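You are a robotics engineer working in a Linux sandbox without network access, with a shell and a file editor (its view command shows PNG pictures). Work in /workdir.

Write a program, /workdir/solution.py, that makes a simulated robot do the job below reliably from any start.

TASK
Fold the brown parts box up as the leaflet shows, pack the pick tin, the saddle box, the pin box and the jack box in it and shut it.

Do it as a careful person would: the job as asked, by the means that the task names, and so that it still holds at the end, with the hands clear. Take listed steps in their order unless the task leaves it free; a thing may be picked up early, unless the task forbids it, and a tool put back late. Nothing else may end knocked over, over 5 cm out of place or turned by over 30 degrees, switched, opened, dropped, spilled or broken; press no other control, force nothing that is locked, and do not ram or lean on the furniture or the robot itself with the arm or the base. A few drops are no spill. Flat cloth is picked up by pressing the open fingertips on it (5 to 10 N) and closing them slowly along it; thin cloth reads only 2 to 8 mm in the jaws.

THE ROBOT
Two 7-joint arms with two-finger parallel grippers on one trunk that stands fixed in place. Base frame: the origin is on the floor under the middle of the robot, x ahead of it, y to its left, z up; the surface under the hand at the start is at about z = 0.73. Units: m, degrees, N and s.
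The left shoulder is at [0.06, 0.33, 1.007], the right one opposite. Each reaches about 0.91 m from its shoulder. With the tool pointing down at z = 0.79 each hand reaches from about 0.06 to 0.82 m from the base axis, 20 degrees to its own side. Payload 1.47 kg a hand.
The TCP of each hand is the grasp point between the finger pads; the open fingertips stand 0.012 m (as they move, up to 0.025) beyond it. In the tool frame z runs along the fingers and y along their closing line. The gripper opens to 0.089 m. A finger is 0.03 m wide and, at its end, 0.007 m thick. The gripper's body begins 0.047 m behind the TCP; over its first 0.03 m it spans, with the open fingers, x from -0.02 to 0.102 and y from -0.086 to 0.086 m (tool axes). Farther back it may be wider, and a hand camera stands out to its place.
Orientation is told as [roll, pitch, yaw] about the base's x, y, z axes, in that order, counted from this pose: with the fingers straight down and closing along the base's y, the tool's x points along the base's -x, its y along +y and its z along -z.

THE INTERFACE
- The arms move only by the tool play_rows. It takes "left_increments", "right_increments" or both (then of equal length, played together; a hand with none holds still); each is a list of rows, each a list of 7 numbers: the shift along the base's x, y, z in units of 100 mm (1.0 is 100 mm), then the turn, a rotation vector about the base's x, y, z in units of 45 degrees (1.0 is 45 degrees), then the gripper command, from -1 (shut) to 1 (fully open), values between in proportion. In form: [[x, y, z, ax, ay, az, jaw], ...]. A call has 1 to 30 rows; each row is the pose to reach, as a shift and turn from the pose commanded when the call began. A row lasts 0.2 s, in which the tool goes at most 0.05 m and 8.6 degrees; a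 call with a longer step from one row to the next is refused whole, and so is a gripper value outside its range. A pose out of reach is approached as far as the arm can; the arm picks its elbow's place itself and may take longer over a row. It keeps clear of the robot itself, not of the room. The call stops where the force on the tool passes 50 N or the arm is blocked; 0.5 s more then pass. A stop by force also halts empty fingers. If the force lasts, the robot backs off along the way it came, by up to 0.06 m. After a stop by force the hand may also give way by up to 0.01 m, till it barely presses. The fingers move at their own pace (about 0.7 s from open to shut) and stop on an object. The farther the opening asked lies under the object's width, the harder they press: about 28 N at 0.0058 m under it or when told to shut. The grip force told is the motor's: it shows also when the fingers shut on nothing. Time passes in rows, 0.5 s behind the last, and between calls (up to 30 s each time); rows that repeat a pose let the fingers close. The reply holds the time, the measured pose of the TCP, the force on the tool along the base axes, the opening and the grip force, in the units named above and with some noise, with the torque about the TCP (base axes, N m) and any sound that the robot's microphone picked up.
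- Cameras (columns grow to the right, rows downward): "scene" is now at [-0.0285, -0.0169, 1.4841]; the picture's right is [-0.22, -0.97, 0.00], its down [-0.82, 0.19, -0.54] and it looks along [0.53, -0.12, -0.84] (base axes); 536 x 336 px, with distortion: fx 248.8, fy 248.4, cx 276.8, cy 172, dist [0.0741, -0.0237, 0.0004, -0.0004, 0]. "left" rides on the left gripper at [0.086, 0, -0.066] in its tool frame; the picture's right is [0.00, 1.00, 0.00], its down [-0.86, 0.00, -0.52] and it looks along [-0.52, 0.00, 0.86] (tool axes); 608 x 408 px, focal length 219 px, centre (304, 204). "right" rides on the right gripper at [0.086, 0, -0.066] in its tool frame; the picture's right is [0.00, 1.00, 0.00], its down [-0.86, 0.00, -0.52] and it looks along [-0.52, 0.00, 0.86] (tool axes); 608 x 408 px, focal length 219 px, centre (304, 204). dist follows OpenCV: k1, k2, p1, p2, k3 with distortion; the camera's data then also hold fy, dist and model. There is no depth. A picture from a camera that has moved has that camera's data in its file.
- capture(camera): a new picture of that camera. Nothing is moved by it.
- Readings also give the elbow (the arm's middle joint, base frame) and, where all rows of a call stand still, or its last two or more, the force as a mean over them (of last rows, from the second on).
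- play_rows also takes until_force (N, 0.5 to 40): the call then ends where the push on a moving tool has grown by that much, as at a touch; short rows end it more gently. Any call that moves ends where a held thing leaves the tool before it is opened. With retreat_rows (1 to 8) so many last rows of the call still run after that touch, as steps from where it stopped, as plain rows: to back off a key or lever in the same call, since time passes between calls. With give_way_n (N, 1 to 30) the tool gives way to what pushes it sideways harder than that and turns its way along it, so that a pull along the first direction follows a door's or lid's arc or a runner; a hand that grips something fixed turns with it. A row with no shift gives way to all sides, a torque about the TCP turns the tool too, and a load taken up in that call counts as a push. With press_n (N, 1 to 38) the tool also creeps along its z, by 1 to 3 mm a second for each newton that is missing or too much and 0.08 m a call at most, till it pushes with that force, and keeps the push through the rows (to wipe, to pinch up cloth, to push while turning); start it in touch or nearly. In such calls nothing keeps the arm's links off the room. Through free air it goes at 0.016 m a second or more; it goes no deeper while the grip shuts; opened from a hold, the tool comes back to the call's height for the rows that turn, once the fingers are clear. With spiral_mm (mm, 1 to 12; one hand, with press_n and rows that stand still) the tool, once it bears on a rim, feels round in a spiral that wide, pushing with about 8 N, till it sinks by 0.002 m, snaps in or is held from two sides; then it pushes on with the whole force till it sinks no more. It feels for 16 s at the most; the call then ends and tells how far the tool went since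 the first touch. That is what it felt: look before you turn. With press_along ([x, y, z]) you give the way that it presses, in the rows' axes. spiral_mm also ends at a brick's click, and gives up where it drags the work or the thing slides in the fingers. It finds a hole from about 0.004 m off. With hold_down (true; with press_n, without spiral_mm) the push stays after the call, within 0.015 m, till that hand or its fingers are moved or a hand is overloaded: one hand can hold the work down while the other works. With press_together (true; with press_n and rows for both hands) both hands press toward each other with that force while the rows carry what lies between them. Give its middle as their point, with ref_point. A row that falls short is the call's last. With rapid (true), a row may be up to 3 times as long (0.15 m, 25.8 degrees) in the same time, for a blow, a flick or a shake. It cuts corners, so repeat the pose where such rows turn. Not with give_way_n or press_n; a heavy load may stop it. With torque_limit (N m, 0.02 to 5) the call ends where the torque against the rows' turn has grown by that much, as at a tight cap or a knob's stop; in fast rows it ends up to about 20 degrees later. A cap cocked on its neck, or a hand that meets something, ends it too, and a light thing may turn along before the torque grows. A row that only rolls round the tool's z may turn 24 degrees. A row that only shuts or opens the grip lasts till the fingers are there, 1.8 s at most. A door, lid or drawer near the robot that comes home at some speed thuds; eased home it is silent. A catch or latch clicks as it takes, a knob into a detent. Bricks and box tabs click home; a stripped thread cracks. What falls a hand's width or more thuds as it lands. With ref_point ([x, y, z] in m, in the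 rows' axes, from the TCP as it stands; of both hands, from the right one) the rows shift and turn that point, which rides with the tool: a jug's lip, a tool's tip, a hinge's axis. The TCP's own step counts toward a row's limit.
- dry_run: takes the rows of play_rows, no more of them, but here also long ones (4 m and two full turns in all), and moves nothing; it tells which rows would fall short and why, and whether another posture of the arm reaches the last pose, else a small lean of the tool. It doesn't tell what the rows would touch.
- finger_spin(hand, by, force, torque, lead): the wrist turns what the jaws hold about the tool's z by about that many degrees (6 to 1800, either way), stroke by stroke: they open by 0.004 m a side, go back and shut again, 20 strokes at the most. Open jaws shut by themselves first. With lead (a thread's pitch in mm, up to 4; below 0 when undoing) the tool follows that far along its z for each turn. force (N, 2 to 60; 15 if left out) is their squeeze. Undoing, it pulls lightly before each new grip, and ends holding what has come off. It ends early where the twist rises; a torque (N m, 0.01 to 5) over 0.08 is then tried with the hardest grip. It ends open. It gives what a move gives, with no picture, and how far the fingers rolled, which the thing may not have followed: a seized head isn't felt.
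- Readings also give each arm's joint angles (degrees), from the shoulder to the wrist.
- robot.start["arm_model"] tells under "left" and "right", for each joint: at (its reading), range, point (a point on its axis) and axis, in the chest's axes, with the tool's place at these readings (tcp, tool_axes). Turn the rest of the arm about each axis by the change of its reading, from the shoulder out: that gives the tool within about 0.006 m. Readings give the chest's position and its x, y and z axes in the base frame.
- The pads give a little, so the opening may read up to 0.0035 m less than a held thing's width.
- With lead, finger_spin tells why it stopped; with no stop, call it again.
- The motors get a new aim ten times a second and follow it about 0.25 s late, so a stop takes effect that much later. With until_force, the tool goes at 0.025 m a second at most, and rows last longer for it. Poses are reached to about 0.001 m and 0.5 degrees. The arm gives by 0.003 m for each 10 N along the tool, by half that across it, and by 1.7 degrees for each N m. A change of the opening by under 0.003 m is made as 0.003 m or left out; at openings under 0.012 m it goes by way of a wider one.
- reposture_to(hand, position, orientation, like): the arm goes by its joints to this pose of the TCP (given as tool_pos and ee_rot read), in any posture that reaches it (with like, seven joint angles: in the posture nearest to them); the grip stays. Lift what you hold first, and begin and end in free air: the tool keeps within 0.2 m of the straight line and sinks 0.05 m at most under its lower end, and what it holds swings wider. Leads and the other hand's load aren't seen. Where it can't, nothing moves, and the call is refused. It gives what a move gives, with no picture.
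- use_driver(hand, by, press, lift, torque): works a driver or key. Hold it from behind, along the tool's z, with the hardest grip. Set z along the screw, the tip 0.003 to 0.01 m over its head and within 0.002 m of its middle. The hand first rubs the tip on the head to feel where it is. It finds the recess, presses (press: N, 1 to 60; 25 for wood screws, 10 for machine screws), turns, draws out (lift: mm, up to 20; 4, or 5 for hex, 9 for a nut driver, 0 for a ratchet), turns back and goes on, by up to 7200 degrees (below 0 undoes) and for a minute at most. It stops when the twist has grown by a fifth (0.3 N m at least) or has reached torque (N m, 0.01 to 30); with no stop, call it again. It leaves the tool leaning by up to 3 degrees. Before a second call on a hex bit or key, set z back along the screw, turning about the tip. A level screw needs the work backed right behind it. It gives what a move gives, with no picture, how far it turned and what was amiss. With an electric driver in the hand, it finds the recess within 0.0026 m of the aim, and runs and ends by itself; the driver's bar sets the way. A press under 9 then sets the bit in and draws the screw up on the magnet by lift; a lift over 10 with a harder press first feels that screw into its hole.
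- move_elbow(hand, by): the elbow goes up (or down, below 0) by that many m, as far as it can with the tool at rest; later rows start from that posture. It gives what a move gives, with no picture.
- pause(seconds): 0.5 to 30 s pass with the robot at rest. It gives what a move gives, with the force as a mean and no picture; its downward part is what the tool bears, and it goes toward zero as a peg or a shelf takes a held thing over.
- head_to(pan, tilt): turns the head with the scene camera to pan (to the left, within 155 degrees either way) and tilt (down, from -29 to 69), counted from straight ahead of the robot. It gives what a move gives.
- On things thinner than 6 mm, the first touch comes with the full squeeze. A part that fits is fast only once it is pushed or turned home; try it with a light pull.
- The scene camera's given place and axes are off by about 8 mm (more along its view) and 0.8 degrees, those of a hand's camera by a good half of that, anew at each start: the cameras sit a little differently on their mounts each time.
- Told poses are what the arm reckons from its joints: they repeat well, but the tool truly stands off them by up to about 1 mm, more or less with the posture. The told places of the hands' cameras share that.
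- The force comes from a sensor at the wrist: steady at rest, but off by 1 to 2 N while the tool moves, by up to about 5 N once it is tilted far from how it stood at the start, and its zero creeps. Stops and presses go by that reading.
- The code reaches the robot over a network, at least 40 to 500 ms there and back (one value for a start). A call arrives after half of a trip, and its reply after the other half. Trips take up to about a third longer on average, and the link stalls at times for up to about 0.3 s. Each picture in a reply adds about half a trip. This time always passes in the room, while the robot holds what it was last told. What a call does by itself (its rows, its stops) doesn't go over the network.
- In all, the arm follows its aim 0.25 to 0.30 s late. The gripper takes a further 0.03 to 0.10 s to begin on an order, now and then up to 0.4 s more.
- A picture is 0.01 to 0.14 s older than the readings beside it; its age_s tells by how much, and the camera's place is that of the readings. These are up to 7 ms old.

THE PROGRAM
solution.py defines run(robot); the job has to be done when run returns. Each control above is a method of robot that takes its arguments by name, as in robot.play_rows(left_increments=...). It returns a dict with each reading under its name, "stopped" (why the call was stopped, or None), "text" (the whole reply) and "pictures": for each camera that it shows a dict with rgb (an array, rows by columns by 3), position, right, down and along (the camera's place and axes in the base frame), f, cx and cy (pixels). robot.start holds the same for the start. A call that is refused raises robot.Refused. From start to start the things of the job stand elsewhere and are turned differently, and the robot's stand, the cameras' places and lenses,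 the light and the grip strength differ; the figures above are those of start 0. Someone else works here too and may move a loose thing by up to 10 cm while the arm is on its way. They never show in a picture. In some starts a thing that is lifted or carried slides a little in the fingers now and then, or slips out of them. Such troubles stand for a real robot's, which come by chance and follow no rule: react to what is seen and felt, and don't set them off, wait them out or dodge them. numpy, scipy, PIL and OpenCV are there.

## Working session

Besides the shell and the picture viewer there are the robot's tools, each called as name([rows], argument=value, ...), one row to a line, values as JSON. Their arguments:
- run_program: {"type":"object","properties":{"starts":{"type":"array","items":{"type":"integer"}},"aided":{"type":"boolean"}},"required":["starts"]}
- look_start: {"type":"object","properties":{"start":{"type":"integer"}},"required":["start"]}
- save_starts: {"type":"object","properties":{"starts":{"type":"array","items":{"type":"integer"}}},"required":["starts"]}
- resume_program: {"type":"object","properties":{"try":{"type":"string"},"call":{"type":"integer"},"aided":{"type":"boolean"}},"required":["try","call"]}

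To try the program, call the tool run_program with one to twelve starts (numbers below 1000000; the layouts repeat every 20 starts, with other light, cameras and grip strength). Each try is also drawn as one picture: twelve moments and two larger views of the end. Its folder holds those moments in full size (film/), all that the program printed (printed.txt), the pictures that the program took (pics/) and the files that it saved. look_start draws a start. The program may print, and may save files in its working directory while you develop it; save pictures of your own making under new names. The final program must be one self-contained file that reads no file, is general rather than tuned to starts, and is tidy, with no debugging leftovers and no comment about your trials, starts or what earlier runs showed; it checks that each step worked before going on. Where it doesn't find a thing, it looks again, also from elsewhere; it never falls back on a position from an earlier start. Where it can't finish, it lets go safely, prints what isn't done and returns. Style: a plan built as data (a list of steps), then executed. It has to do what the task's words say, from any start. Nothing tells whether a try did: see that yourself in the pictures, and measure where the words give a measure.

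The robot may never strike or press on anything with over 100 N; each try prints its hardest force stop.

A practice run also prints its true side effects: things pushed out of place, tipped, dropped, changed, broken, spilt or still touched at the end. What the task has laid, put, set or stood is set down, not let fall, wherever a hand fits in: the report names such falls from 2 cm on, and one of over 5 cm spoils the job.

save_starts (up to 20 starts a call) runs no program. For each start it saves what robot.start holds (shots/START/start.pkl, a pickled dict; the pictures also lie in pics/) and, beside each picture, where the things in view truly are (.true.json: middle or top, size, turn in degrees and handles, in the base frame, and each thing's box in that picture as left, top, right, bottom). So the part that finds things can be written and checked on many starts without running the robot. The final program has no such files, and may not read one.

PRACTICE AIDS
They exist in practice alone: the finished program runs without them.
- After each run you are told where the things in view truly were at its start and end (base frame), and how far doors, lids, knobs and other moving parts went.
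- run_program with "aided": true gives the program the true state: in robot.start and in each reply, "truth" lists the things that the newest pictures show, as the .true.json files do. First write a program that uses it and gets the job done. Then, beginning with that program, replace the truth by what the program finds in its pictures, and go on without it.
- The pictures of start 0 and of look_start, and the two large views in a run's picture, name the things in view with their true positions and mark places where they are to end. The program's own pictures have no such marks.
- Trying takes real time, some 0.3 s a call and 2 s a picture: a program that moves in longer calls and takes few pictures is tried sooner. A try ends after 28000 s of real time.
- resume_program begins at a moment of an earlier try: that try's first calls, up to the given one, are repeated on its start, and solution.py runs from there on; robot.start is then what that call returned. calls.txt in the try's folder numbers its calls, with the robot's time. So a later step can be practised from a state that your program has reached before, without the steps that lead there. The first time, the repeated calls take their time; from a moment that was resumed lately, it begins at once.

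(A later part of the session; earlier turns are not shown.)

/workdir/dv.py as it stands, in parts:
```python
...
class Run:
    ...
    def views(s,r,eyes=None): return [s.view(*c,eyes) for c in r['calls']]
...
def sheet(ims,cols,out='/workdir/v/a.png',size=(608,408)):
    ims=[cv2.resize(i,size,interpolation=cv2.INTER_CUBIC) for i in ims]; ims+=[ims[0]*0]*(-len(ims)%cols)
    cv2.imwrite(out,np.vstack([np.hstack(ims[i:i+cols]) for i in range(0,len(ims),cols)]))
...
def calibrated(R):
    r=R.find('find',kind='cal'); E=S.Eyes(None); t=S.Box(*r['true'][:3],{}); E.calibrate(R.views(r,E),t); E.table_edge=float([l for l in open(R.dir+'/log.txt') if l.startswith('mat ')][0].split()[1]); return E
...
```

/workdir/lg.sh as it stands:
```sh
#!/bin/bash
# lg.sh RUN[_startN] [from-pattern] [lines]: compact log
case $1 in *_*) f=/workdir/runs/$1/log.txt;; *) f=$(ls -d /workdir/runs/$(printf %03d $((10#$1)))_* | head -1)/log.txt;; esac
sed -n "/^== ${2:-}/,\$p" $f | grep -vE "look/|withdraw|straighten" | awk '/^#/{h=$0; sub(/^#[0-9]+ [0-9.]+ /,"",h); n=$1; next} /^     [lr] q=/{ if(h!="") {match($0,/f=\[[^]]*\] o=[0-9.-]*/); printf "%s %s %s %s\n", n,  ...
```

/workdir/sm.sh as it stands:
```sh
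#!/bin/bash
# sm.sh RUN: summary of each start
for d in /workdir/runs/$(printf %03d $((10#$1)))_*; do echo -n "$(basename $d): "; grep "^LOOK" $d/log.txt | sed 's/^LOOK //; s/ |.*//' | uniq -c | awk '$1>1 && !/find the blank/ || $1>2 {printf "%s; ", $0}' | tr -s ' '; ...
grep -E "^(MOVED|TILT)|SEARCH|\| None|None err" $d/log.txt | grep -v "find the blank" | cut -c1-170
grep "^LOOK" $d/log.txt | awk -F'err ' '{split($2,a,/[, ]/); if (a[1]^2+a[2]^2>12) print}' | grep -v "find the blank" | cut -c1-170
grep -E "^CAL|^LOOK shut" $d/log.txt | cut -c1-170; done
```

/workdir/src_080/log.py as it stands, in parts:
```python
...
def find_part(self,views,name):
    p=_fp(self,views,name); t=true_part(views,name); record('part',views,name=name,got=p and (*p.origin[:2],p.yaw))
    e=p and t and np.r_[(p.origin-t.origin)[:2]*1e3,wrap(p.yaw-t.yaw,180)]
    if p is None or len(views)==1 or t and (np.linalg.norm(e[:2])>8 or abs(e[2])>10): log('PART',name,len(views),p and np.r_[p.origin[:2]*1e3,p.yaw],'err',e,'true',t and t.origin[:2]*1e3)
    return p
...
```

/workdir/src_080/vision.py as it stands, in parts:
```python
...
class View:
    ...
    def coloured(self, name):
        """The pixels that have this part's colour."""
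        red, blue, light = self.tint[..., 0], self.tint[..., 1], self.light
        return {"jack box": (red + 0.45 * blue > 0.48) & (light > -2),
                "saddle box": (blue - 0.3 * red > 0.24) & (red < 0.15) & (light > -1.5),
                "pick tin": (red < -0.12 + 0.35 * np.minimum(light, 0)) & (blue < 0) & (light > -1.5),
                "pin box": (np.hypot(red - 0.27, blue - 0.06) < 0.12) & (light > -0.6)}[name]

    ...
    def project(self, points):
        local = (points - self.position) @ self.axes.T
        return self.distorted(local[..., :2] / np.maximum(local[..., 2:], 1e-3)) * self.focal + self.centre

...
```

run_program(starts=[21,25,27,31,32,33], aided=true)

```text
start 21: the program ran to its end; ended at 877 s after 462 calls; force stops 0; side effects: none; picture: runs/083_start21/film.png
truly, at the start (base frame, m): brown parts box middle [0.481, 0.037, 0.732], turned -60.0 degrees; pick tin middle [0.571, -0.25, 0.738], turned -93.0 degrees; brown parts box inside top [0.483, 0.038, 0.733], turned -60.0 degrees; saddle box middle [0.619, -0.321, 0.738], turned -168.0 degrees; pin box middle [0.548, -0.131, 0.738], turned 57.0 degrees; jack box middle [0.715, -0.15, 0.739], turned 170.0 degrees; brown parts box left side middle [0.425, 0.133, 0.732], turned to -0.0 degrees (shut 90.0, open 0.0); brown parts box left back ear middle [0.506, 0.18, 0.732], turned to -0.0 degrees (shut 90.0, open 0.0); brown parts box back wall middle [0.562, 0.084, 0.732], turned to -0.1 degrees (shut 90.0, open 0.0); brown parts box left front ear middle [0.343, 0.085, 0.732], turned to -0.0 degrees (shut 90.0, open 0.0); brown parts box front wall middle [0.4, -0.01, 0.732], turned to -0.0 degrees (shut 90.0, open 0.0); brown parts box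 wall top middle [0.376, -0.025, 0.732], turned to 0.0 degrees (shut 90.0, open 0.0); brown parts box inner wall middle [0.353, -0.038, 0.732], turned to 0.0 degrees (shut 90.0, open 0.0); brown parts box right side middle [0.538, -0.059, 0.732], turned to -0.0 degrees (shut 90.0, open 0.0); brown parts box left lid wing middle [0.59, 0.217, 0.731], turned to 0.0 degrees (shut 90.0, open 0.0); brown parts box lid middle [0.639, 0.129, 0.731], turned to 0.1 degrees (shut 90.0, open 0.0)
truly, at the end (base frame, m): folded teal t-shirt middle [0.633, 0.483, 0.761], turned -89.0 degrees; brown parts box wall top middle [0.449, -0.097, 0.781], turned to 78.3 degrees (shut 90.0, open 0.0); folded teal t-shirt middle [0.636, 0.487, 0.74], turned -91.0 degrees; slide stand middle [0.393, 0.5, 0.759], turned -90.0 degrees; brown parts box front wall middle [0.449, -0.1, 0.756], turned to 89.5 degrees (shut 90.0, open 0.0); brown parts box inner wall middle [0.449, -0.093, 0.758], turned to 100.7 degrees (shut 90.0, open 0.0); brown parts box lid middle [0.449, -0.025, 0.779], turned to 92.7 degrees (shut 90.0, open 0.0); brown parts box right lid wing middle [0.532, -0.028, 0.761], turned to 87.8 degrees (shut 90.0, open 0.0); brown parts box right side middle [0.536, -0.031, 0.756], turned to 89.4 degrees (shut 90.0, open 0.0); brass slide middle [0.509, 0.645, 0.76], turned -90.0 degrees; guitar slide middle [0.566, 0.645, 0.76], turned -90.0 degrees; guitar slide middle [0.452, 0.645, 0.76], turned -90.0 degrees; guitar slide middle [0.395, 0.645, 0.76], turned -90.0 degrees; thumb nut middle [0.608, -0.622, 0.896], turned -90.0 degrees; brown parts box left side middle [0.362, -0.031, 0.756], turned to 89.9 degrees (shut 90.0, open 0.0); thumb nut middle [0.664, -0.622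, 0.896], turned -90.0 degrees
truly, parts that move: brown parts box left side turns from 90 (shut) to 0 (open) degrees: -0 at the start, -0 to 148.8 on the way, 89.9 at the end; brown parts box left back ear turns from 90 (shut) to 0 (open) degrees: -0 at the start, -29.8 to 151.2 on the way, 89.5 at the end; brown parts box back wall turns from 90 (shut) to 0 (open) degrees: -0.1 at the start, -0.1 to 90.6 on the way, 88.4 at the end; brown parts box left front ear turns from 90 (shut) to 0 (open) degrees: -0 at the start, -29.3 to 139.2 on the way, 89.6 at the end; brown parts box front wall turns from 90 (shut) to 0 (open) degrees: -0 at the start, -0 to 90.5 on the way, 89.5 at the end; brown parts box wall top turns from 90 (shut) to 0 (open) degrees: 0 at the start, 0 to 94.4 on the way, 78.3 at the end; brown parts box inner wall turns from 90 (shut) to 0 (open) degrees: 0 at the start, -1.6 to 111.1 on the way, 100.7 at the end; brown parts box right side turns from 90 (shut) to 0 (open) degrees: -0 at the start, -0 to 149.3 on the way, 89.4 at the end
set the jack box aside: the jack box is not in the fingers
The box is folded, packed and shut.
sim 876 calls 462

start 25: the program ran to its end; ended at 131 s after 60 calls; force stops 0; side effects: none; picture: runs/083_start25/film.png
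truly, at the start (base frame, m): brown parts box middle [0.533, 0.09, 0.732], turned 129.0 degrees; pick tin middle [0.677, -0.077, 0.738], turned -44.0 degrees; brown parts box inside top [0.532, 0.089, 0.733], turned 129.0 degrees; saddle box middle [0.559, -0.241, 0.738], turned -107.0 degrees; pin box middle [0.424, -0.285, 0.738], turned 132.0 degrees; jack box middle [0.527, -0.152, 0.739], turned -133.0 degrees; brown parts box right side middle [0.464, 0.176, 0.732], turned to -0.0 degrees (shut 90.0, open 0.0); brown parts box right back ear middle [0.391, 0.118, 0.732], turned to -0.0 degrees (shut 90.0, open 0.0); brown parts box back wall middle [0.46, 0.031, 0.732], turned to -0.1 degrees (shut 90.0, open 0.0); brown parts box right front ear middle [0.537, 0.236, 0.732], turned to -0.0 degrees (shut 90.0, open 0.0); brown parts box right lid wing middle [0.326, 0.052, 0.731], turned to 0.0 degrees (shut 90.0, open 0.0); brown parts box left lid wing middle [0.452, -0.105, 0.731], turned to 0.0 degrees (shut 90.0, open 0.0); brown parts box front wall middle [0.606, 0.149, 0.732], turned to -0.0 degrees (shut 90.0, open 0.0); brown parts box lid middle [0.392, -0.025, 0.731], turned to 0.1 degrees (shut 90.0, open 0.0); brown parts box wall top middle [0.628, 0.166, 0.732], turned to 0.0 degrees (shut 90.0, open 0.0); brown parts box left back ear middle [0.531, -0.055, 0.732], turned to -0.0 degrees (shut 90.0, open 0.0)
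truly, at the end (base frame, m): brown parts box middle [0.533, 0.09, 0.732], turned 129.0 degrees; pick tin middle [0.677, -0.077, 0.738], turned -44.0 degrees; brown parts box inside top [0.532, 0.089, 0.733], turned 129.0 degrees; saddle box middle [0.559, -0.241, 0.738], turned -107.0 degrees; pin box middle [0.424, -0.285, 0.738], turned 132.0 degrees; jack box middle [0.527, -0.152, 0.739], turned -133.0 degrees; brown parts box right front ear middle [0.537, 0.236, 0.732], turned to -0.0 degrees (shut 90.0, open 0.0); brown parts box left back ear middle [0.531, -0.055, 0.732], turned to -0.0 degrees (shut 90.0, open 0.0); brown parts box left lid wing middle [0.452, -0.105, 0.731], turned to 0.0 degrees (shut 90.0, open 0.0); brown parts box inner wall middle [0.649, 0.184, 0.732], turned to 0.0 degrees (shut 90.0, open 0.0); brown parts box wall top middle [0.628, 0.166, 0.732], turned to 0.0 degrees (shut 90.0, open 0.0); brown parts box front wall middle [0.606, 0.149, 0.732], turned to -0.0 degrees (shut 90.0, open 0.0); brown parts box right side middle [0.464, 0.176, 0.732], turned to -0.0 degrees (shut 90.0, open 0.0); folded teal t-shirt middle [0.583, 0.533, 0.761], turned -89.0 degrees; brown parts box left side middle [0.603, 0.003, 0.732], turned to -0.0 degrees (shut 90.0, open 0.0); folded teal t-shirt middle [0.586, 0.537, 0.74], turned -91.0 degrees
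truly, parts that move: brown parts box right side turns from 90 (shut) to 0 (open) degrees: -0 at the start, -0 to -0 on the way, -0 at the end; brown parts box right back ear turns from 90 (shut) to 0 (open) degrees: -0 at the start, -0 to -0 on the way, -0 at the end; brown parts box back wall turns from 90 (shut) to 0 (open) degrees: -0.1 at the start, -0.1 to -0.1 on the way, -0.1 at the end; brown parts box right front ear turns from 90 (shut) to 0 (open) degrees: -0 at the start, -0 to -0 on the way, -0 at the end; brown parts box right lid wing turns from 90 (shut) to 0 (open) degrees: 0 at the start, 0 to 0 on the way, 0 at the end; brown parts box left lid wing turns from 90 (shut) to 0 (open) degrees: 0 at the start, 0 to 0 on the way, 0 at the end; brown parts box front wall turns from 90 (shut) to 0 (open) degrees: -0 at the start, -0 to -0 on the way, -0 at the end; brown parts box lid turns from 90 (shut) to 0 (open) degrees: 0.1 at the start, 0.1 to 0.1 on the way, 0.1 at the end
set the saddle box aside: the saddle box is no longer where it was
set the saddle box aside: the saddle box is no longer where it was
set the saddle box aside: the saddle box is no longer where it was
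set the saddle box aside: the saddle box is no longer where it was
set the saddle box aside: the saddle box is no longer where it was
Not done: set the saddle box aside; set the pin box aside; set the pick tin aside; set the jack box aside; raise the first side; raise the second side; crease the sides; turn the front to the right hand; fold the back ears in; fold the front ears in; crease the wall top; raise the front wall; roll the inner wall into its slots; press the tabs home; fold the back wall up; bring the flap to the left hand; fold the lid's flap; turn the wings to the hands; fold the left lid wing; fold the right lid wing; set the tray down; bring the tray to the parts; make sure of the tabs; pack the saddle box; pack the pin box; pack the pick tin; pack the jack box; shut the lid
sim 131 calls 60

start 27: the program ran to its end; ended at 934 s after 484 calls; force stops 1, the hardest at 50 N; side effects: none; picture: runs/083_start27/film.png
truly, at the start (base frame, m): brown parts box middle [0.569, 0.121, 0.731], turned -111.0 degrees; pick tin middle [0.503, -0.252, 0.738], turned -68.0 degrees; brown parts box inside top [0.571, 0.12, 0.733], turned -111.0 degrees; saddle box middle [0.741, -0.188, 0.738], turned -144.0 degrees; pin box middle [0.565, -0.158, 0.738], turned 6.0 degrees; jack box middle [0.468, -0.11, 0.739], turned -125.0 degrees; brown parts box front wall middle [0.482, 0.155, 0.731], turned to -0.0 degrees (shut 90.0, open 0.0); brown parts box wall top middle [0.456, 0.165, 0.731], turned to -0.0 degrees (shut 90.0, open 0.0); brown parts box inner wall middle [0.43, 0.175, 0.731], turned to -0.0 degrees (shut 90.0, open 0.0); brown parts box left front ear middle [0.521, 0.259, 0.731], turned to -0.0 degrees (shut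 90.0, open 0.0); brown parts box right front ear middle [0.44, 0.052, 0.731], turned to -0.0 degrees (shut 90.0, open 0.0); brown parts box left side middle [0.61, 0.225, 0.731], turned to 0.0 degrees (shut 90.0, open 0.0); brown parts box right side middle [0.529, 0.018, 0.731], turned to 0.0 degrees (shut 90.0, open 0.0); brown parts box back wall middle [0.656, 0.087, 0.731], turned to -0.0 degrees (shut 90.0, open 0.0); brown parts box left back ear middle [0.696, 0.19, 0.731], turned to 0.0 degrees (shut 90.0, open 0.0); brown parts box right back ear middle [0.615, -0.016, 0.731], turned to 0.0 degrees (shut 90.0, open 0.0)
truly, at the end (base frame, m): brown parts box wall top middle [0.451, -0.097, 0.781], turned to 82.4 degrees (shut 90.0, open 0.0); folded teal t-shirt middle [0.633, 0.533, 0.761], turned -89.0 degrees; brown parts box front wall middle [0.452, -0.101, 0.756], turned to 89.5 degrees (shut 90.0, open 0.0); brown parts box inner wall middle [0.451, -0.094, 0.757], turned to 96.6 degrees (shut 90.0, open 0.0); brown parts box lid flap middle [0.451, -0.089, 0.759], turned to 86.6 degrees (shut 90.0, open 0.0); folded teal t-shirt middle [0.636, 0.537, 0.74], turned -91.0 degrees; slide stand middle [0.393, 0.55, 0.759], turned -90.0 degrees; thumb nut middle [0.608, -0.572, 0.896], turned -90.0 degrees; brown parts box lid middle [0.451, -0.024, 0.78], turned to 93.1 degrees (shut 90.0, open 0.0); brown parts box right lid wing middle [0.534, -0.026, 0.761], turned to 87.8 degrees (shut 90.0, open 0.0); brown parts box right side middle [0.538, -0.031, 0.756], turned to 89.5 degrees (shut 90.0, open 0.0); thumb nut middle [0.664, -0.572, 0.896], turned -90.0 degrees; brown parts box left lid wing middle [0.368, -0.028, 0.762], turned to 87.8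 degrees (shut 90.0, open 0.0); brown parts box left side middle [0.364, -0.032, 0.756], turned to 89.8 degrees (shut 90.0, open 0.0); brass slide middle [0.509, 0.695, 0.76], turned -90.0 degrees; guitar slide middle [0.566, 0.695, 0.76], turned -90.0 degrees
truly, parts that move: brown parts box front wall turns from 90 (shut) to 0 (open) degrees: -0 at the start, -0 to 90.5 on the way, 89.5 at the end; brown parts box wall top turns from 90 (shut) to 0 (open) degrees: -0 at the start, -0 to 93.6 on the way, 82.4 at the end; brown parts box inner wall turns from 90 (shut) to 0 (open) degrees: -0 at the start, -1.7 to 109.6 on the way, 96.6 at the end; brown parts box left front ear turns from 90 (shut) to 0 (open) degrees: -0 at the start, -27.8 to 139.3 on the way, 89.6 at the end; brown parts box right front ear turns from 90 (shut) to 0 (open) degrees: -0 at the start, -29.8 to 136.4 on the way, 89.6 at the end; brown parts box left side turns from 90 (shut) to 0 (open) degrees: 0 at the start, 0 to 148.4 on the way, 89.8 at the end; brown parts box right side turns from 90 (shut) to 0 (open) degrees: 0 at the start, 0 to 149 on the way, 89.5 at the end; brown parts box back wall turns from 90 (shut) to 0 (open) degrees: -0 at the start, -0 to 90.7 on the way, 87.4 at the end
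raise the second side: stopped in row 12 (left hand): the force on the tool passed its limit at 50 N (the readings are from after the stop); the commanded pose is now the measured one
The box is folded, packed and shut.
sim 934 calls 484

start 31: the program ran to its end; ended at 1001 s after 472 calls; force stops 0; side effects: none; picture: runs/083_start31/film.png
truly, at the start (base frame, m): brown parts box middle [0.451, 0.202, 0.732], turned -98.0 degrees; pick tin middle [0.733, 0.037, 0.738], turned 0.0 degrees; brown parts box inside top [0.453, 0.202, 0.733], turned -98.0 degrees; saddle box middle [0.385, -0.054, 0.738], turned -103.0 degrees; pin box middle [0.629, -0.057, 0.738], turned 100.0 degrees; jack box middle [0.602, -0.219, 0.739], turned 6.0 degrees; brown parts box left side middle [0.466, 0.312, 0.732], turned to -0.0 degrees (shut 90.0, open 0.0); brown parts box left front ear middle [0.372, 0.325, 0.732], turned to -0.0 degrees (shut 90.0, open 0.0); brown parts box left back ear middle [0.558, 0.3, 0.732], turned to -0.0 degrees (shut 90.0, open 0.0); brown parts box front wall middle [0.358, 0.215, 0.732], turned to -0.0 degrees (shut 90.0, open 0.0); brown parts box back wall middle [0.544, 0.19, 0.732], turned to -0.1 degrees (shut 90.0, open 0.0); brown parts box wall top middle [0.33, 0.219, 0.732], turned to 0.0 degrees (shut 90.0, open 0.0); brown parts box inner wall middle [0.303, 0.222, 0.732], turned to 0.0 degrees (shut 90.0, open 0.0); brown parts box right side middle [0.436, 0.092, 0.732], turned to -0.0 degrees (shut 90.0, open 0.0); brown parts box left lid wing middle [0.648, 0.277, 0.731], turned to 0.0 degrees (shut 90.0, open 0.0); brown parts box lid middle [0.632, 0.178, 0.731], turned to 0.1 degrees (shut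 90.0, open 0.0)
truly, at the end (base frame, m): thumb nut middle [0.558, -0.472, 0.896], turned -90.0 degrees; thumb nut middle [0.614, -0.472, 0.896], turned -90.0 degrees; brown parts box wall top middle [0.448, -0.105, 0.781], turned to 85.9 degrees (shut 90.0, open 0.0); brown parts box front wall middle [0.448, -0.108, 0.756], turned to 89.4 degrees (shut 90.0, open 0.0); brown parts box inner wall middle [0.448, -0.101, 0.757], turned to 93.2 degrees (shut 90.0, open 0.0); brown parts box lid flap middle [0.448, -0.096, 0.76], turned to 86.8 degrees (shut 90.0, open 0.0); valve middle [0.586, -0.548, 0.833], turned -90.0 degrees; valve cage middle [0.586, -0.56, 0.855], turned -90.0 degrees; brown parts box lid middle [0.449, -0.031, 0.78], turned to 92.8 degrees (shut 90.0, open 0.0); brown parts box right lid wing middle [0.532, -0.035, 0.762], turned to 87.8 degrees (shut 90.0, open 0.0); brown parts box right side middle [0.536, -0.039, 0.756], turned to 89.5 degrees (shut 90.0, open 0.0); folded teal t-shirt middle [0.583, 0.633, 0.761], turned -89.0 degrees; valve amp middle [0.612, -0.56, 0.814], turned -90.0 degrees; burnt valve middle [0.586, -0.606, 0.833], turned -90.0 degrees; folded teal t-shirt middle [0.586, 0.637, 0.74], turned -91.0 degrees; brown parts box left side middle [0.362, -0.038, 0.756], turned to 89.5 degrees (shut 90.0, open 0.0)
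truly, parts that move: brown parts box left side turns from 90 (shut) to 0 (open) degrees: -0 at the start, -0 to 148.8 on the way, 89.5 at the end; brown parts box left front ear turns from 90 (shut) to 0 (open) degrees: -0 at the start, -29.2 to 138.7 on the way, 89.6 at the end; brown parts box left back ear turns from 90 (shut) to 0 (open) degrees: -0 at the start, -29.7 to 149.7 on the way, 89.4 at the end; brown parts box front wall turns from 90 (shut) to 0 (open) degrees: -0 at the start, -0.1 to 90.6 on the way, 89.4 at the end; brown parts box back wall turns from 90 (shut) to 0 (open) degrees: -0.1 at the start, -0.1 to 91 on the way, 87.4 at the end; brown parts box wall top turns from 90 (shut) to 0 (open) degrees: 0 at the start, 0 to 95.7 on the way, 85.9 at the end; brown parts box inner wall turns from 90 (shut) to 0 (open) degrees: 0 at the start, -2 to 104.4 on the way, 93.2 at the end; brown parts box right side turns from 90 (shut) to 0 (open) degrees: -0 at the start, -0 to 149.8 on the way, 89.5 at the end
The box is folded, packed and shut.
sim 999 calls 472

start 32: the program ran to its end; ended at 961 s after 486 calls; force stops 1, the hardest at 50 N; side effects: none; picture: runs/083_start32/film.png
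truly, at the start (base frame, m): brown parts box middle [0.42, 0.217, 0.731], turned -58.0 degrees; pick tin middle [0.526, -0.054, 0.738], turned 99.0 degrees; brown parts box inside top [0.422, 0.218, 0.733], turned -58.0 degrees; saddle box middle [0.629, -0.169, 0.738], turned -1.0 degrees; pin box middle [0.673, -0.066, 0.738], turned 16.0 degrees; jack box middle [0.433, -0.052, 0.739], turned 134.0 degrees; brown parts box back wall middle [0.5, 0.266, 0.731], turned to -0.0 degrees (shut 90.0, open 0.0); brown parts box left back ear middle [0.441, 0.36, 0.731], turned to 0.0 degrees (shut 90.0, open 0.0); brown parts box left side middle [0.362, 0.312, 0.731], turned to -0.0 degrees (shut 90.0, open 0.0); brown parts box left lid wing middle [0.525, 0.4, 0.731], turned to 0.0 degrees (shut 90.0, open 0.0); brown parts box lid middle [0.575, 0.313, 0.731], turned to 0.0 degrees (shut 90.0, open 0.0); brown parts box front wall middle [0.34, 0.168, 0.731], turned to -0.0 degrees (shut 90.0, open 0.0); brown parts box left front ear middle [0.281, 0.262, 0.731], turned to -0.0 degrees (shut 90.0, open 0.0); brown parts box right back ear middle [0.558, 0.172, 0.731], turned to 0.0 degrees (shut 90.0, open 0.0); brown parts box right side middle [0.479, 0.122, 0.731], turned to 0.0 degrees (shut 90.0, open 0.0); brown parts box wall top middle [0.317, 0.153, 0.731], turned to 0.0 degrees (shut 90.0, open 0.0)
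truly, at the end (base frame, m): thumb nut middle [0.558, -0.472, 0.896], turned -90.0 degrees; thumb nut middle [0.614, -0.472, 0.896], turned -90.0 degrees; brown parts box wall top middle [0.447, -0.097, 0.781], turned to 81.5 degrees (shut 90.0, open 0.0); brown parts box front wall middle [0.447, -0.1, 0.756], turned to 89.5 degrees (shut 90.0, open 0.0); brown parts box lid flap middle [0.447, -0.089, 0.761], turned to 87.4 degrees (shut 90.0, open 0.0); brown parts box inner wall middle [0.447, -0.093, 0.757], turned to 97.6 degrees (shut 90.0, open 0.0); valve middle [0.586, -0.548, 0.833], turned -90.0 degrees; valve cage middle [0.586, -0.56, 0.855], turned -90.0 degrees; brown parts box lid middle [0.448, -0.024, 0.781], turned to 92.2 degrees (shut 90.0, open 0.0); brown parts box right lid wing middle [0.531, -0.028, 0.763], turned to 87.7 degrees (shut 90.0, open 0.0); brown parts box right side middle [0.535, -0.032, 0.756], turned to 89.2 degrees (shut 90.0, open 0.0); folded teal t-shirt middle [0.583, 0.633, 0.761], turned -89.0 degrees; folded teal t-shirt middle [0.586, 0.637, 0.74], turned -91.0 degrees; valve amp middle [0.612, -0.56, 0.814], turned -90.0 degrees; burnt valve middle [0.586, -0.606, 0.833], turned -90.0 degrees; brown parts box left lid wing middle [0.366, -0.026, 0.763], turned to 87.9 degrees (shut 90.0, open 0.0)
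truly, parts that move: brown parts box back wall turns from 90 (shut) to 0 (open) degrees: -0 at the start, -0 to 90.6 on the way, 87.3 at the end; brown parts box left back ear turns from 90 (shut) to 0 (open) degrees: 0 at the start, -28.3 to 151.8 on the way, 89.4 at the end; brown parts box left side turns from 90 (shut) to 0 (open) degrees: -0 at the start, -0 to 148.4 on the way, 89.8 at the end; brown parts box left lid wing turns from 90 (shut) to 0 (open) degrees: 0 at the start, 0 to 147 on the way, 87.9 at the end; brown parts box lid turns from 90 (shut) to 0 (open) degrees: 0 at the start, -0.1 to 92.2 on the way, 92.2 at the end; brown parts box front wall turns from 90 (shut) to 0 (open) degrees: -0 at the start, -0 to 90.5 on the way, 89.5 at the end; brown parts box left front ear turns from 90 (shut) to 0 (open) degrees: -0 at the start, -27.8 to 139.2 on the way, 89.6 at the end; brown parts box right back ear turns from 90 (shut) to 0 (open) degrees: 0 at the start, -33.4 to 146.6 on the way, 89.4 at the end
set the pin box aside: stopped in row 5 (right hand): the force on the tool passed its limit at 50 N (the readings are from after the stop); the commanded pose is now the measured one
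The box is folded, packed and shut.
sim 960 calls 486

start 33: the program ran to its end; ended at 1013 s after 464 calls; force stops 0; side effects: none; picture: runs/083_start33/film.png
truly, at the start (base frame, m): brown parts box middle [0.472, 0.102, 0.732], turned -122.0 degrees; pick tin middle [0.631, -0.29, 0.738], turned -83.0 degrees; brown parts box inside top [0.473, 0.101, 0.733], turned -122.0 degrees; saddle box middle [0.606, -0.195, 0.738], turned -114.0 degrees; pin box middle [0.437, -0.137, 0.738], turned 103.0 degrees; jack box middle [0.745, -0.168, 0.739], turned 177.0 degrees; brown parts box front wall middle [0.392, 0.152, 0.732], turned to -0.0 degrees (shut 90.0, open 0.0); brown parts box wall top middle [0.369, 0.167, 0.732], turned to 0.0 degrees (shut 90.0, open 0.0); brown parts box inner wall middle [0.346, 0.181, 0.732], turned to 0.0 degrees (shut 90.0, open 0.0); brown parts box left side middle [0.531, 0.196, 0.732], turned to -0.0 degrees (shut 90.0, open 0.0); brown parts box left front ear middle [0.45, 0.247, 0.732], turned to -0.0 degrees (shut 90.0, open 0.0); thumb nut middle [0.608, -0.572, 0.896], turned -90.0 degrees; brown parts box right side middle [0.413, 0.008, 0.732], turned to -0.0 degrees (shut 90.0, open 0.0); brown parts box right lid wing middle [0.576, -0.081, 0.731], turned to 0.0 degrees (shut 90.0, open 0.0); brown parts box right front ear middle [0.333, 0.058, 0.732], turned to -0.0 degrees (shut 90.0, open 0.0); brown parts box back wall middle [0.551, 0.052, 0.732], turned to -0.1 degrees (shut 90.0, open 0.0)
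truly, at the end (base frame, m): brown parts box wall top middle [0.45, -0.1, 0.781], turned to 86.5 degrees (shut 90.0, open 0.0); folded teal t-shirt middle [0.633, 0.533, 0.761], turned -89.0 degrees; brown parts box front wall middle [0.45, -0.103, 0.756], turned to 89.4 degrees (shut 90.0, open 0.0); brown parts box inner wall middle [0.45, -0.096, 0.757], turned to 92.7 degrees (shut 90.0, open 0.0); brown parts box lid flap middle [0.45, -0.091, 0.758], turned to 86.1 degrees (shut 90.0, open 0.0); folded teal t-shirt middle [0.636, 0.537, 0.74], turned -91.0 degrees; slide stand middle [0.393, 0.55, 0.759], turned -90.0 degrees; thumb nut middle [0.608, -0.572, 0.896], turned -90.0 degrees; brown parts box lid middle [0.45, -0.026, 0.779], turned to 93.6 degrees (shut 90.0, open 0.0); brown parts box right side middle [0.537, -0.033, 0.756], turned to 89.4 degrees (shut 90.0, open 0.0); brown parts box right lid wing middle [0.533, -0.029, 0.761], turned to 87.8 degrees (shut 90.0, open 0.0); thumb nut middle [0.664, -0.572, 0.896], turned -90.0 degrees; brown parts box left lid wing middle [0.367, -0.029, 0.761], turned to 87.8 degrees (shut 90.0, open 0.0); brown parts box left side middle [0.363, -0.034, 0.756], turned to 89.5 degrees (shut 90.0, open 0.0); brass slide middle [0.509, 0.695, 0.76], turned -90.0 degrees; guitar slide middle [0.566, 0.695, 0.76], turned -90.0 degrees
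truly, parts that move: brown parts box front wall turns from 90 (shut) to 0 (open) degrees: -0 at the start, -0 to 90.6 on the way, 89.4 at the end; brown parts box wall top turns from 90 (shut) to 0 (open) degrees: 0 at the start, 0 to 96.2 on the way, 86.5 at the end; brown parts box inner wall turns from 90 (shut) to 0 (open) degrees: 0 at the start, -2.9 to 105.8 on the way, 92.7 at the end; brown parts box left side turns from 90 (shut) to 0 (open) degrees: -0 at the start, -0 to 148.8 on the way, 89.5 at the end; brown parts box left front ear turns from 90 (shut) to 0 (open) degrees: -0 at the start, -29.1 to 140.5 on the way, 89.6 at the end; brown parts box right side turns from 90 (shut) to 0 (open) degrees: -0 at the start, -0 to 149.4 on the way, 89.4 at the end; brown parts box right lid wing turns from 90 (shut) to 0 (open) degrees: 0 at the start, 0 to 147.7 on the way, 87.8 at the end; brown parts box right front ear turns from 90 (shut) to 0 (open) degrees: -0 at the start, -31.7 to 136.3 on the way, 89.6 at the end
The box is folded, packed and shut.
sim 1011 calls 464
```

```bash
cd /workdir; ./sm.sh 83
```

```text
083_start21:  2 set the jack box aside; 
CAL s0.88  | err -0.8,0.1,-0.1 
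LOOK shut the lid | (446,-32,-0) BW=87 LID=91 FL=88 s0.95 | err -2.4,-1.4,-0.2 LS=90-6 FW=90+5
083_start25:  5 set the saddle box aside; 
CAL s0.96  | err 1.0,-0.0,0.1 
083_start27:  2 raise the second side; 
CAL s0.98  | err -0.8,0.7,0.4 
LOOK shut the lid | (451,-33,1) LFE=82 RFE=83 BW=87 LID=92 FL=88 s0.97 | err -0.8,-1.4,0.6 LS=90-5
083_start31: 
CAL s0.97  | err 0.1,-0.1,0.5 
LOOK shut the lid | (448,-39,0) LBE=82 RBE=83 FW=93 BW=87 LID=90 FL=88 s0.91 | err -0.2,-0.5,0.5 WT=86-26
083_start32:  2 set the pin box aside; 
CAL s0.91  | err 0.1,-0.7,-0.4 
LOOK shut the lid | (447,-32,-1) BW=87 LID=91 FL=88 s0.93 | err -1.4,-0.7,-0.5 
083_start33: 
CAL s0.88  | err 1.0,-0.0,-0.2 
LOOK shut the lid | (449,-34,-0) LS=86 RBE=82 BW=86 LID=91 FL=88 s0.97 | err -0.5,-0.4,-0.3 WT=86-24
```

```bash
cd /workdir && export OMP_NUM_THREADS=1 OPENBLAS_NUM_THREADS=1 && grep -E "^(PART|mat)" runs/083_start25/log.txt | head -5; ./lg.sh 083_start32 "set the pin" 30; ./lg.sh 083_start21 "set the jack" 22; cat > t15.py <<'E'
from dv import *
R=Run('083_start25'); E=calibrated(R)
r=[r for r in R.rec if r['kind']=='part' and len(r['calls'])==1][0]; v=R.views(r,E)[0]
im=v.rgb[...,::-1].astype(np.uint8); m=np.dstack([v.coloured('saddle box'),v.mat,v.card]).astype(np.uint8)*255
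print(E.find_part([v],'saddle box'))
t=r['truth'][0]['saddle box']; c=v.project(np.array(t['centre'])); print(c, v.tint[int(c[1])-20:int(c[1])+21:8,int(c[0])-20:int(c[0])+21:8].round(2).tolist())
sheet([im,m],2)
E
python3 t15.py
```

```text
mat 0.260 0.785
PART saddle box 1 [ 561.  -571.1   81. ] err [   2.  -330.1    8. ] true [ 559. -241.]
PART saddle box 1 [ 559.7 -574.2   80. ] err [   0.7 -333.2    7. ] true [ 559. -241.]
PART saddle box 1 [ 570.  -584.4  168. ] err [  11.  -343.4  -85. ] true [ 559. -241.]
PART saddle box 1 [ 560.4 -570.    80. ] err [   1.4 -329.     7. ] true [ 559. -241.]
== set the pin box aside (after call 37)
#38 set_aside/pick_up/go    r f=[-0.4, 0.1, 0.0] o=55.7
PART pin box 1 [672.4 -66.6  15. ] err [-0.6 -0.6 -1. ] true [673. -66.]
#40 set_aside/pick_up  stopped in row 5 (right hand): the force on the too l f=[-0.1, -0.5, 0.0] o=0.0
#41 let_go    r f=[-0.6, 0.1, 0.0] o=49.5
LOOK set the pin box aside | (420,217,-59)  s0.99 | err 0.2,-0.5,-0.4 
#47 set_aside/pick_up/go    r f=[-0.3, 0.3, 0.2] o=56.1
PART pin box 1 [628.8  -2.9  15. ] err [-0.2 -0.9  0. ] true [629.  -2.]
#49 set_aside/pick_up    r f=[-0.2, 0.0, 0.0] o=48.8
#50 set_aside/pick_up    r f=[-0.1, -0.1, 0.0] o=35.6
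#51 set_aside/go    r f=[0.0, -0.1, -0.1] o=35.6
#52 set_aside/put_down    r f=[-0.2, 0.5, -0.1] o=35.6
#53 set_aside/put_down/lower ['until_force']   r f=[-0.2, -0.1, 0.1] o=35.6
#54 set_aside/put_down    r f=[-0.4, 0.1, -0.1] o=49.5
#55 set_aside/put_down    r f=[-0.5, 0.2, 0.2] o=49.5
LOOK set the pin box aside | (421,217,-59)  s0.98 | err 0.3,-0.4,-0.4 
== set the pick tin aside (after call 60)
#61 set_aside/pick_up/go    r f=[0.0, 0.0, 0.1] o=75.9
PART pick tin 1 [525.9 -55.   99. ] err [-0.1 -1.   0. ] true [526. -54.]
#63 set_aside/pick_up    r f=[-0.3, 0.3, 0.1] o=69.5
#64 set_aside/pick_up    r f=[-0.3, 0.0, -0.3] o=56.1
#65 set_aside/go    r f=[-0.2, 0.1, -0.2] o=56.1
#66 set_aside/put_down    r f=[-0.3, 0.1, -0.2] o=56.1
#67 set_aside/put_down/lower ['until_force'] stopped in row 5 (right hand) r f=[-0.4, 0.0, 0.9] o=56.1
#68 set_aside/put_down    r f=[-0.3, 0.2, 0.3] o=70.4
#69 set_aside/put_down    r f=[-0.6, 0.2, 0.4] o=70.4
LOOK set the pick tin aside | (420,217,-59)  s0.99 | err 0.2,-0.4,-0.4 
== set the jack box aside (after call 74)
#75 set_aside/pick_up/go    r f=[-0.2, 0.3, 0.0] o=73.7
PART jack box 1 [433.  -52.7 133. ] err [ 0.  -0.7 -1. ] true [433. -52.]
== set the jack box aside (after call 51)
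#52 set_aside/pick_up/go    r f=[0.3, 0.3, -0.1] o=73.4
PART jack box 1 [ 714.  -149.7  170. ] err [-1.   0.3  0. ] true [ 715. -150.]
#54 set_aside/pick_up    r f=[0.3, 0.1, 0.5] o=67.7
#55 set_aside/pick_up    r f=[0.4, 0.0, 0.1] o=45.7
#56 let_go    r f=[0.3, -0.1, 0.0] o=45.7
LOOK set the jack box aside | (480,37,-60)  s0.96 | err -1.0,-0.3,-0.1 
#62 set_aside/pick_up/go    r f=[-0.1, -0.1, 0.6] o=73.4
PART jack box 1 [ 699.  -235.3  170. ] err [-2.  -0.3  0. ] true [ 701. -235.]
#64 set_aside/pick_up    r f=[0.0, 0.3, 0.2] o=67.7
#65 set_aside/pick_up    r f=[0.4, -0.1, 0.2] o=54.0
#66 set_aside/go    r f=[0.4, 0.0, -0.1] o=54.0
#67 set_aside/put_down    r f=[-0.1, 0.0, 0.3] o=54.0
#68 set_aside/put_down/lower ['until_force']   r f=[0.5, -0.1, -0.1] o=54.0
#69 set_aside/put_down    r f=[0.2, -0.1, 0.3] o=68.0
#70 set_aside/put_down    r f=[0.0, 0.3, -0.1] o=68.0
LOOK set the jack box aside | (480,37,-60)  s0.97 | err -1.0,-0.3,-0.1 
== raise the first side (after call 75)
#80 raise_side/hold/approach/go    l f=[0.3, 0.0, 0.1] o=0.0
#82 raise_side/hold    l f=[-8.0, 3.9, 25.0] o=0.0
#83 raise_side/hold    l f=[1.8, -2.5, 19.7] o=0.0
#84 raise_side/hold ['press_n', 'press_along', 'hold_down']   l f=[-1.0, -0.8, 27.3] o=0.0
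<S.Part object at 0x7f8b64a549f0>
[299.  202.9] [[[-0.38999998569488525, 0.6000000238418579], [-0.6200000047683716, 0.6200000047683716], [-0.4699999988079071, 0.6299999952316284], [-0.12999999523162842, 0.5299999713897705], [0.18000000715255737, 0.23000000417232513], [0.18000000715255737, 0.27000001072883606]], [[-0.5899999737739563, 0.6000000238418579], [0.12999999523162842, 0.30000001192092896], [-0.30000001192092896, 0.5699999928474426], [-0.07000000029802322, 0.47999998927116394], [0.20999999344348907, 0.20000000298023224], [0.1599999964237213, 0.2800000011920929]], [[-0.41999998688697815, 0.5600000023841858], [0.09000000357627869, 0.30000001192092896], [-0.23999999463558197, 0.550000011920929], [-0.07999999821186066, 0.4699999988079071], [0.18000000715255737, 0.2199999988079071], [0.12999999523162842, 0.30000001192092896]], [[-0.33000001311302185, 0.5099999904632568], [0.09000000357627869, 0.3400000035762787], [-0.23000000417232513, 0.5400000214576721], [-0.12999999523162842, 0.5], [0.20999999344348907, 0.17000000178813934], [0.10999999940395355, 0.3400000035762787]], [[-0.36000001430511475, 0.4399999976158142], [-0.28999999165534973, 0.5600000023841858], [-0.05999999865889549, 0.44999998807907104], [-0.20000000298023224, 0.550000011920929], [0.20000000298023224, 0.18000000715255737], [0.05999999865889549, 0.4000000059604645]], [[-0.1599999964237213, 0.33000001311302185], [-0.05000000074505806, 0.4099999964237213], [-0.009999999776482582, 0.3700000047683716], [-0.23999999463558197, 0.5600000023841858], [0.20999999344348907, 0.18000000715255737], [0.009999999776482582, 0.4399999976158142]]]
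```

View /workdir/v/a.png

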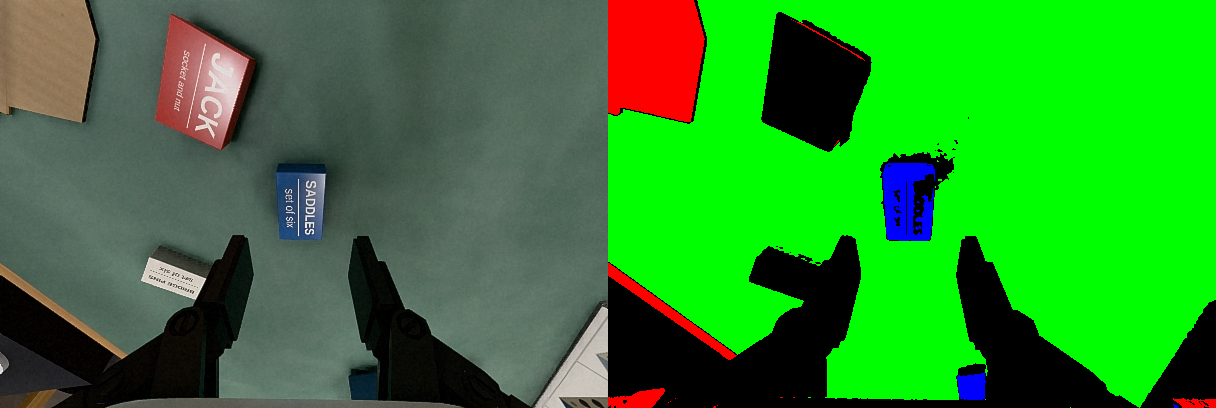

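```bash
cd /workdir && for r in 078_start10 077_start2 083_start27 080_start0; do echo $r; grep -B13 -A2 -E "^#.*pry.*limit at" runs/$r/log.txt | grep -E -A2 "hold_down|limit at" | grep -E "^#.*limit|q=" | cut -c1-125; done
```

```text
078_start10
     r q=[35, 46, 2, 86, 22, 48, 77] p=[533.4, 97.1, 759.7] f=[-1.6, -2.7, 25.9] o=0.0 
#92 152.8 raise_side/lift/pry ['press_n', 'press_along'] stopped in row 12 (right hand): the force on the tool passed its lim
     l q=[5, 11, 18, 150, -11, 10, 92] p=[431.0, 157.4, 757.2] f=[0.5, -0.1, 0.1] o=58.4 
     r q=[35, 46, 2, 86, 22, 48, 77] p=[535.4, 96.1, 760.1] f=[0.7, -3.4, 4.1] o=0.0 {'stops so far': '1, the hardest at 50 N
     r q=[35, 47, 2, 84, 22, 49, 77] p=[538.6, 96.5, 759.7] f=[-2.4, -3.7, 26.9] o=0.0 {'stops so far': '1, the hardest at 50
#112 180.0 raise_side/lift/pry ['press_n', 'press_along'] stopped in row 12 (right hand): the force on the tool passed its li
     l q=[12, 12, 12, 148, -6, 11, 88] p=[437.2, 156.9, 757.6] f=[0.0, 0.0, -0.2] o=50.4 
     r q=[35, 47, 2, 84, 21, 49, 77] p=[539.8, 95.5, 760.1] f=[0.0, -2.7, 3.7] o=0.0 {'stops so far': '2, the hardest at 50 N
     r q=[34, 48, 3, 83, 21, 50, 77] p=[543.4, 97.2, 759.5] f=[-3.8, -4.9, 27.0] o=0.0 {'stops so far': '2, the hardest at 50
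#133 208.2 raise_side/lift/pry ['press_n', 'press_along'] stopped in row 15 (right hand): the force on the tool passed its li
     l q=[7, 11, 15, 151, -11, 5, 92] p=[442.0, 156.1, 763.2] f=[0.2, 0.1, 0.0] o=50.4 
     r q=[34, 48, 2, 83, 21, 49, 77] p=[547.4, 96.0, 760.2] f=[1.1, -1.9, 2.0] o=0.0 {'stops so far': '3, the hardest at 50 N
     r q=[34, 50, 3, 80, 20, 51, 77] p=[551.4, 96.7, 759.3] f=[-3.0, -4.3, 26.4] o=0.0 {'stops so far': '3, the hardest at 50
#153 236.6 raise_side/lift/pry ['press_n', 'press_along'] stopped in row 12 (right hand): the force on the tool passed its li
     l q=[12, 13, 10, 147, -5, 11, -92] p=[448.8, 155.4, 758.1] f=[-0.3, -0.1, -0.3] o=49.9 
     r q=[34, 50, 2, 80, 20, 51, 77] p=[553.9, 96.2, 760.1] f=[1.2, -2.2, 3.2] o=0.0 {'stops so far': '4, the hardest at 50 N
077_start2
     r q=[40, 43, 5, 96, 19, 29, 117] p=[512.4, 138.4, 760.2] f=[-3.4, -3.2, 27.2] o=0.0 
#78 131.1 raise_side/lift/pry ['press_n', 'press_along'] stopped in row 17 (right hand): the force on the tool passed its lim
     l q=[18, 5, -2, 158, -47, 0, -44] p=[409.3, 174.8, 771.5] f=[1.6, 0.2, 1.5] o=49.6 
     r q=[40, 43, 4, 96, 19, 29, 117] p=[516.5, 137.3, 760.5] f=[0.9, -0.6, 1.8] o=0.0 {'stops so far': '1, the hardest at 50
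083_start27
     l q=[10, 22, 26, 136, 21, 15, 104] p=[433.2, 26.0, 760.2] f=[-1.5, -1.3, 26.4] o=0.0 
#119 217.7 raise_side/lift/pry ['press_n', 'press_along'] stopped in row 12 (left hand): the force on the tool passed its lim
     l q=[10, 21, 26, 136, 21, 15, 104] p=[433.3, 28.0, 760.5] f=[-0.7, 0.0, 3.3] o=0.0 
     r q=[19, 16, 11, 139, 17, 21, 15] p=[433.6, -91.7, 758.5] f=[-0.2, -0.3, 0.6] o=50.3 {'stops so far': '1, the hardest at
080_start0
     l q=[16, 18, 24, 140, 30, 13, 99] p=[403.8, 24.5, 759.8] f=[-0.2, -0.7, 25.7] o=0.0 
#119 207.7 raise_side/lift/pry ['press_n', 'press_along'] stopped in row 12 (left hand): the force on the tool passed its lim
     l q=[16, 18, 24, 140, 30, 13, 99] p=[403.3, 26.3, 760.6] f=[0.0, 1.5, 4.1] o=0.0 
     r q=[6, 14, 26, 145, 8, 18, 25] p=[402.0, -93.6, 758.1] f=[-0.1, -0.6, 0.1] o=49.7 {'stops so far': '1, the hardest at 5
```

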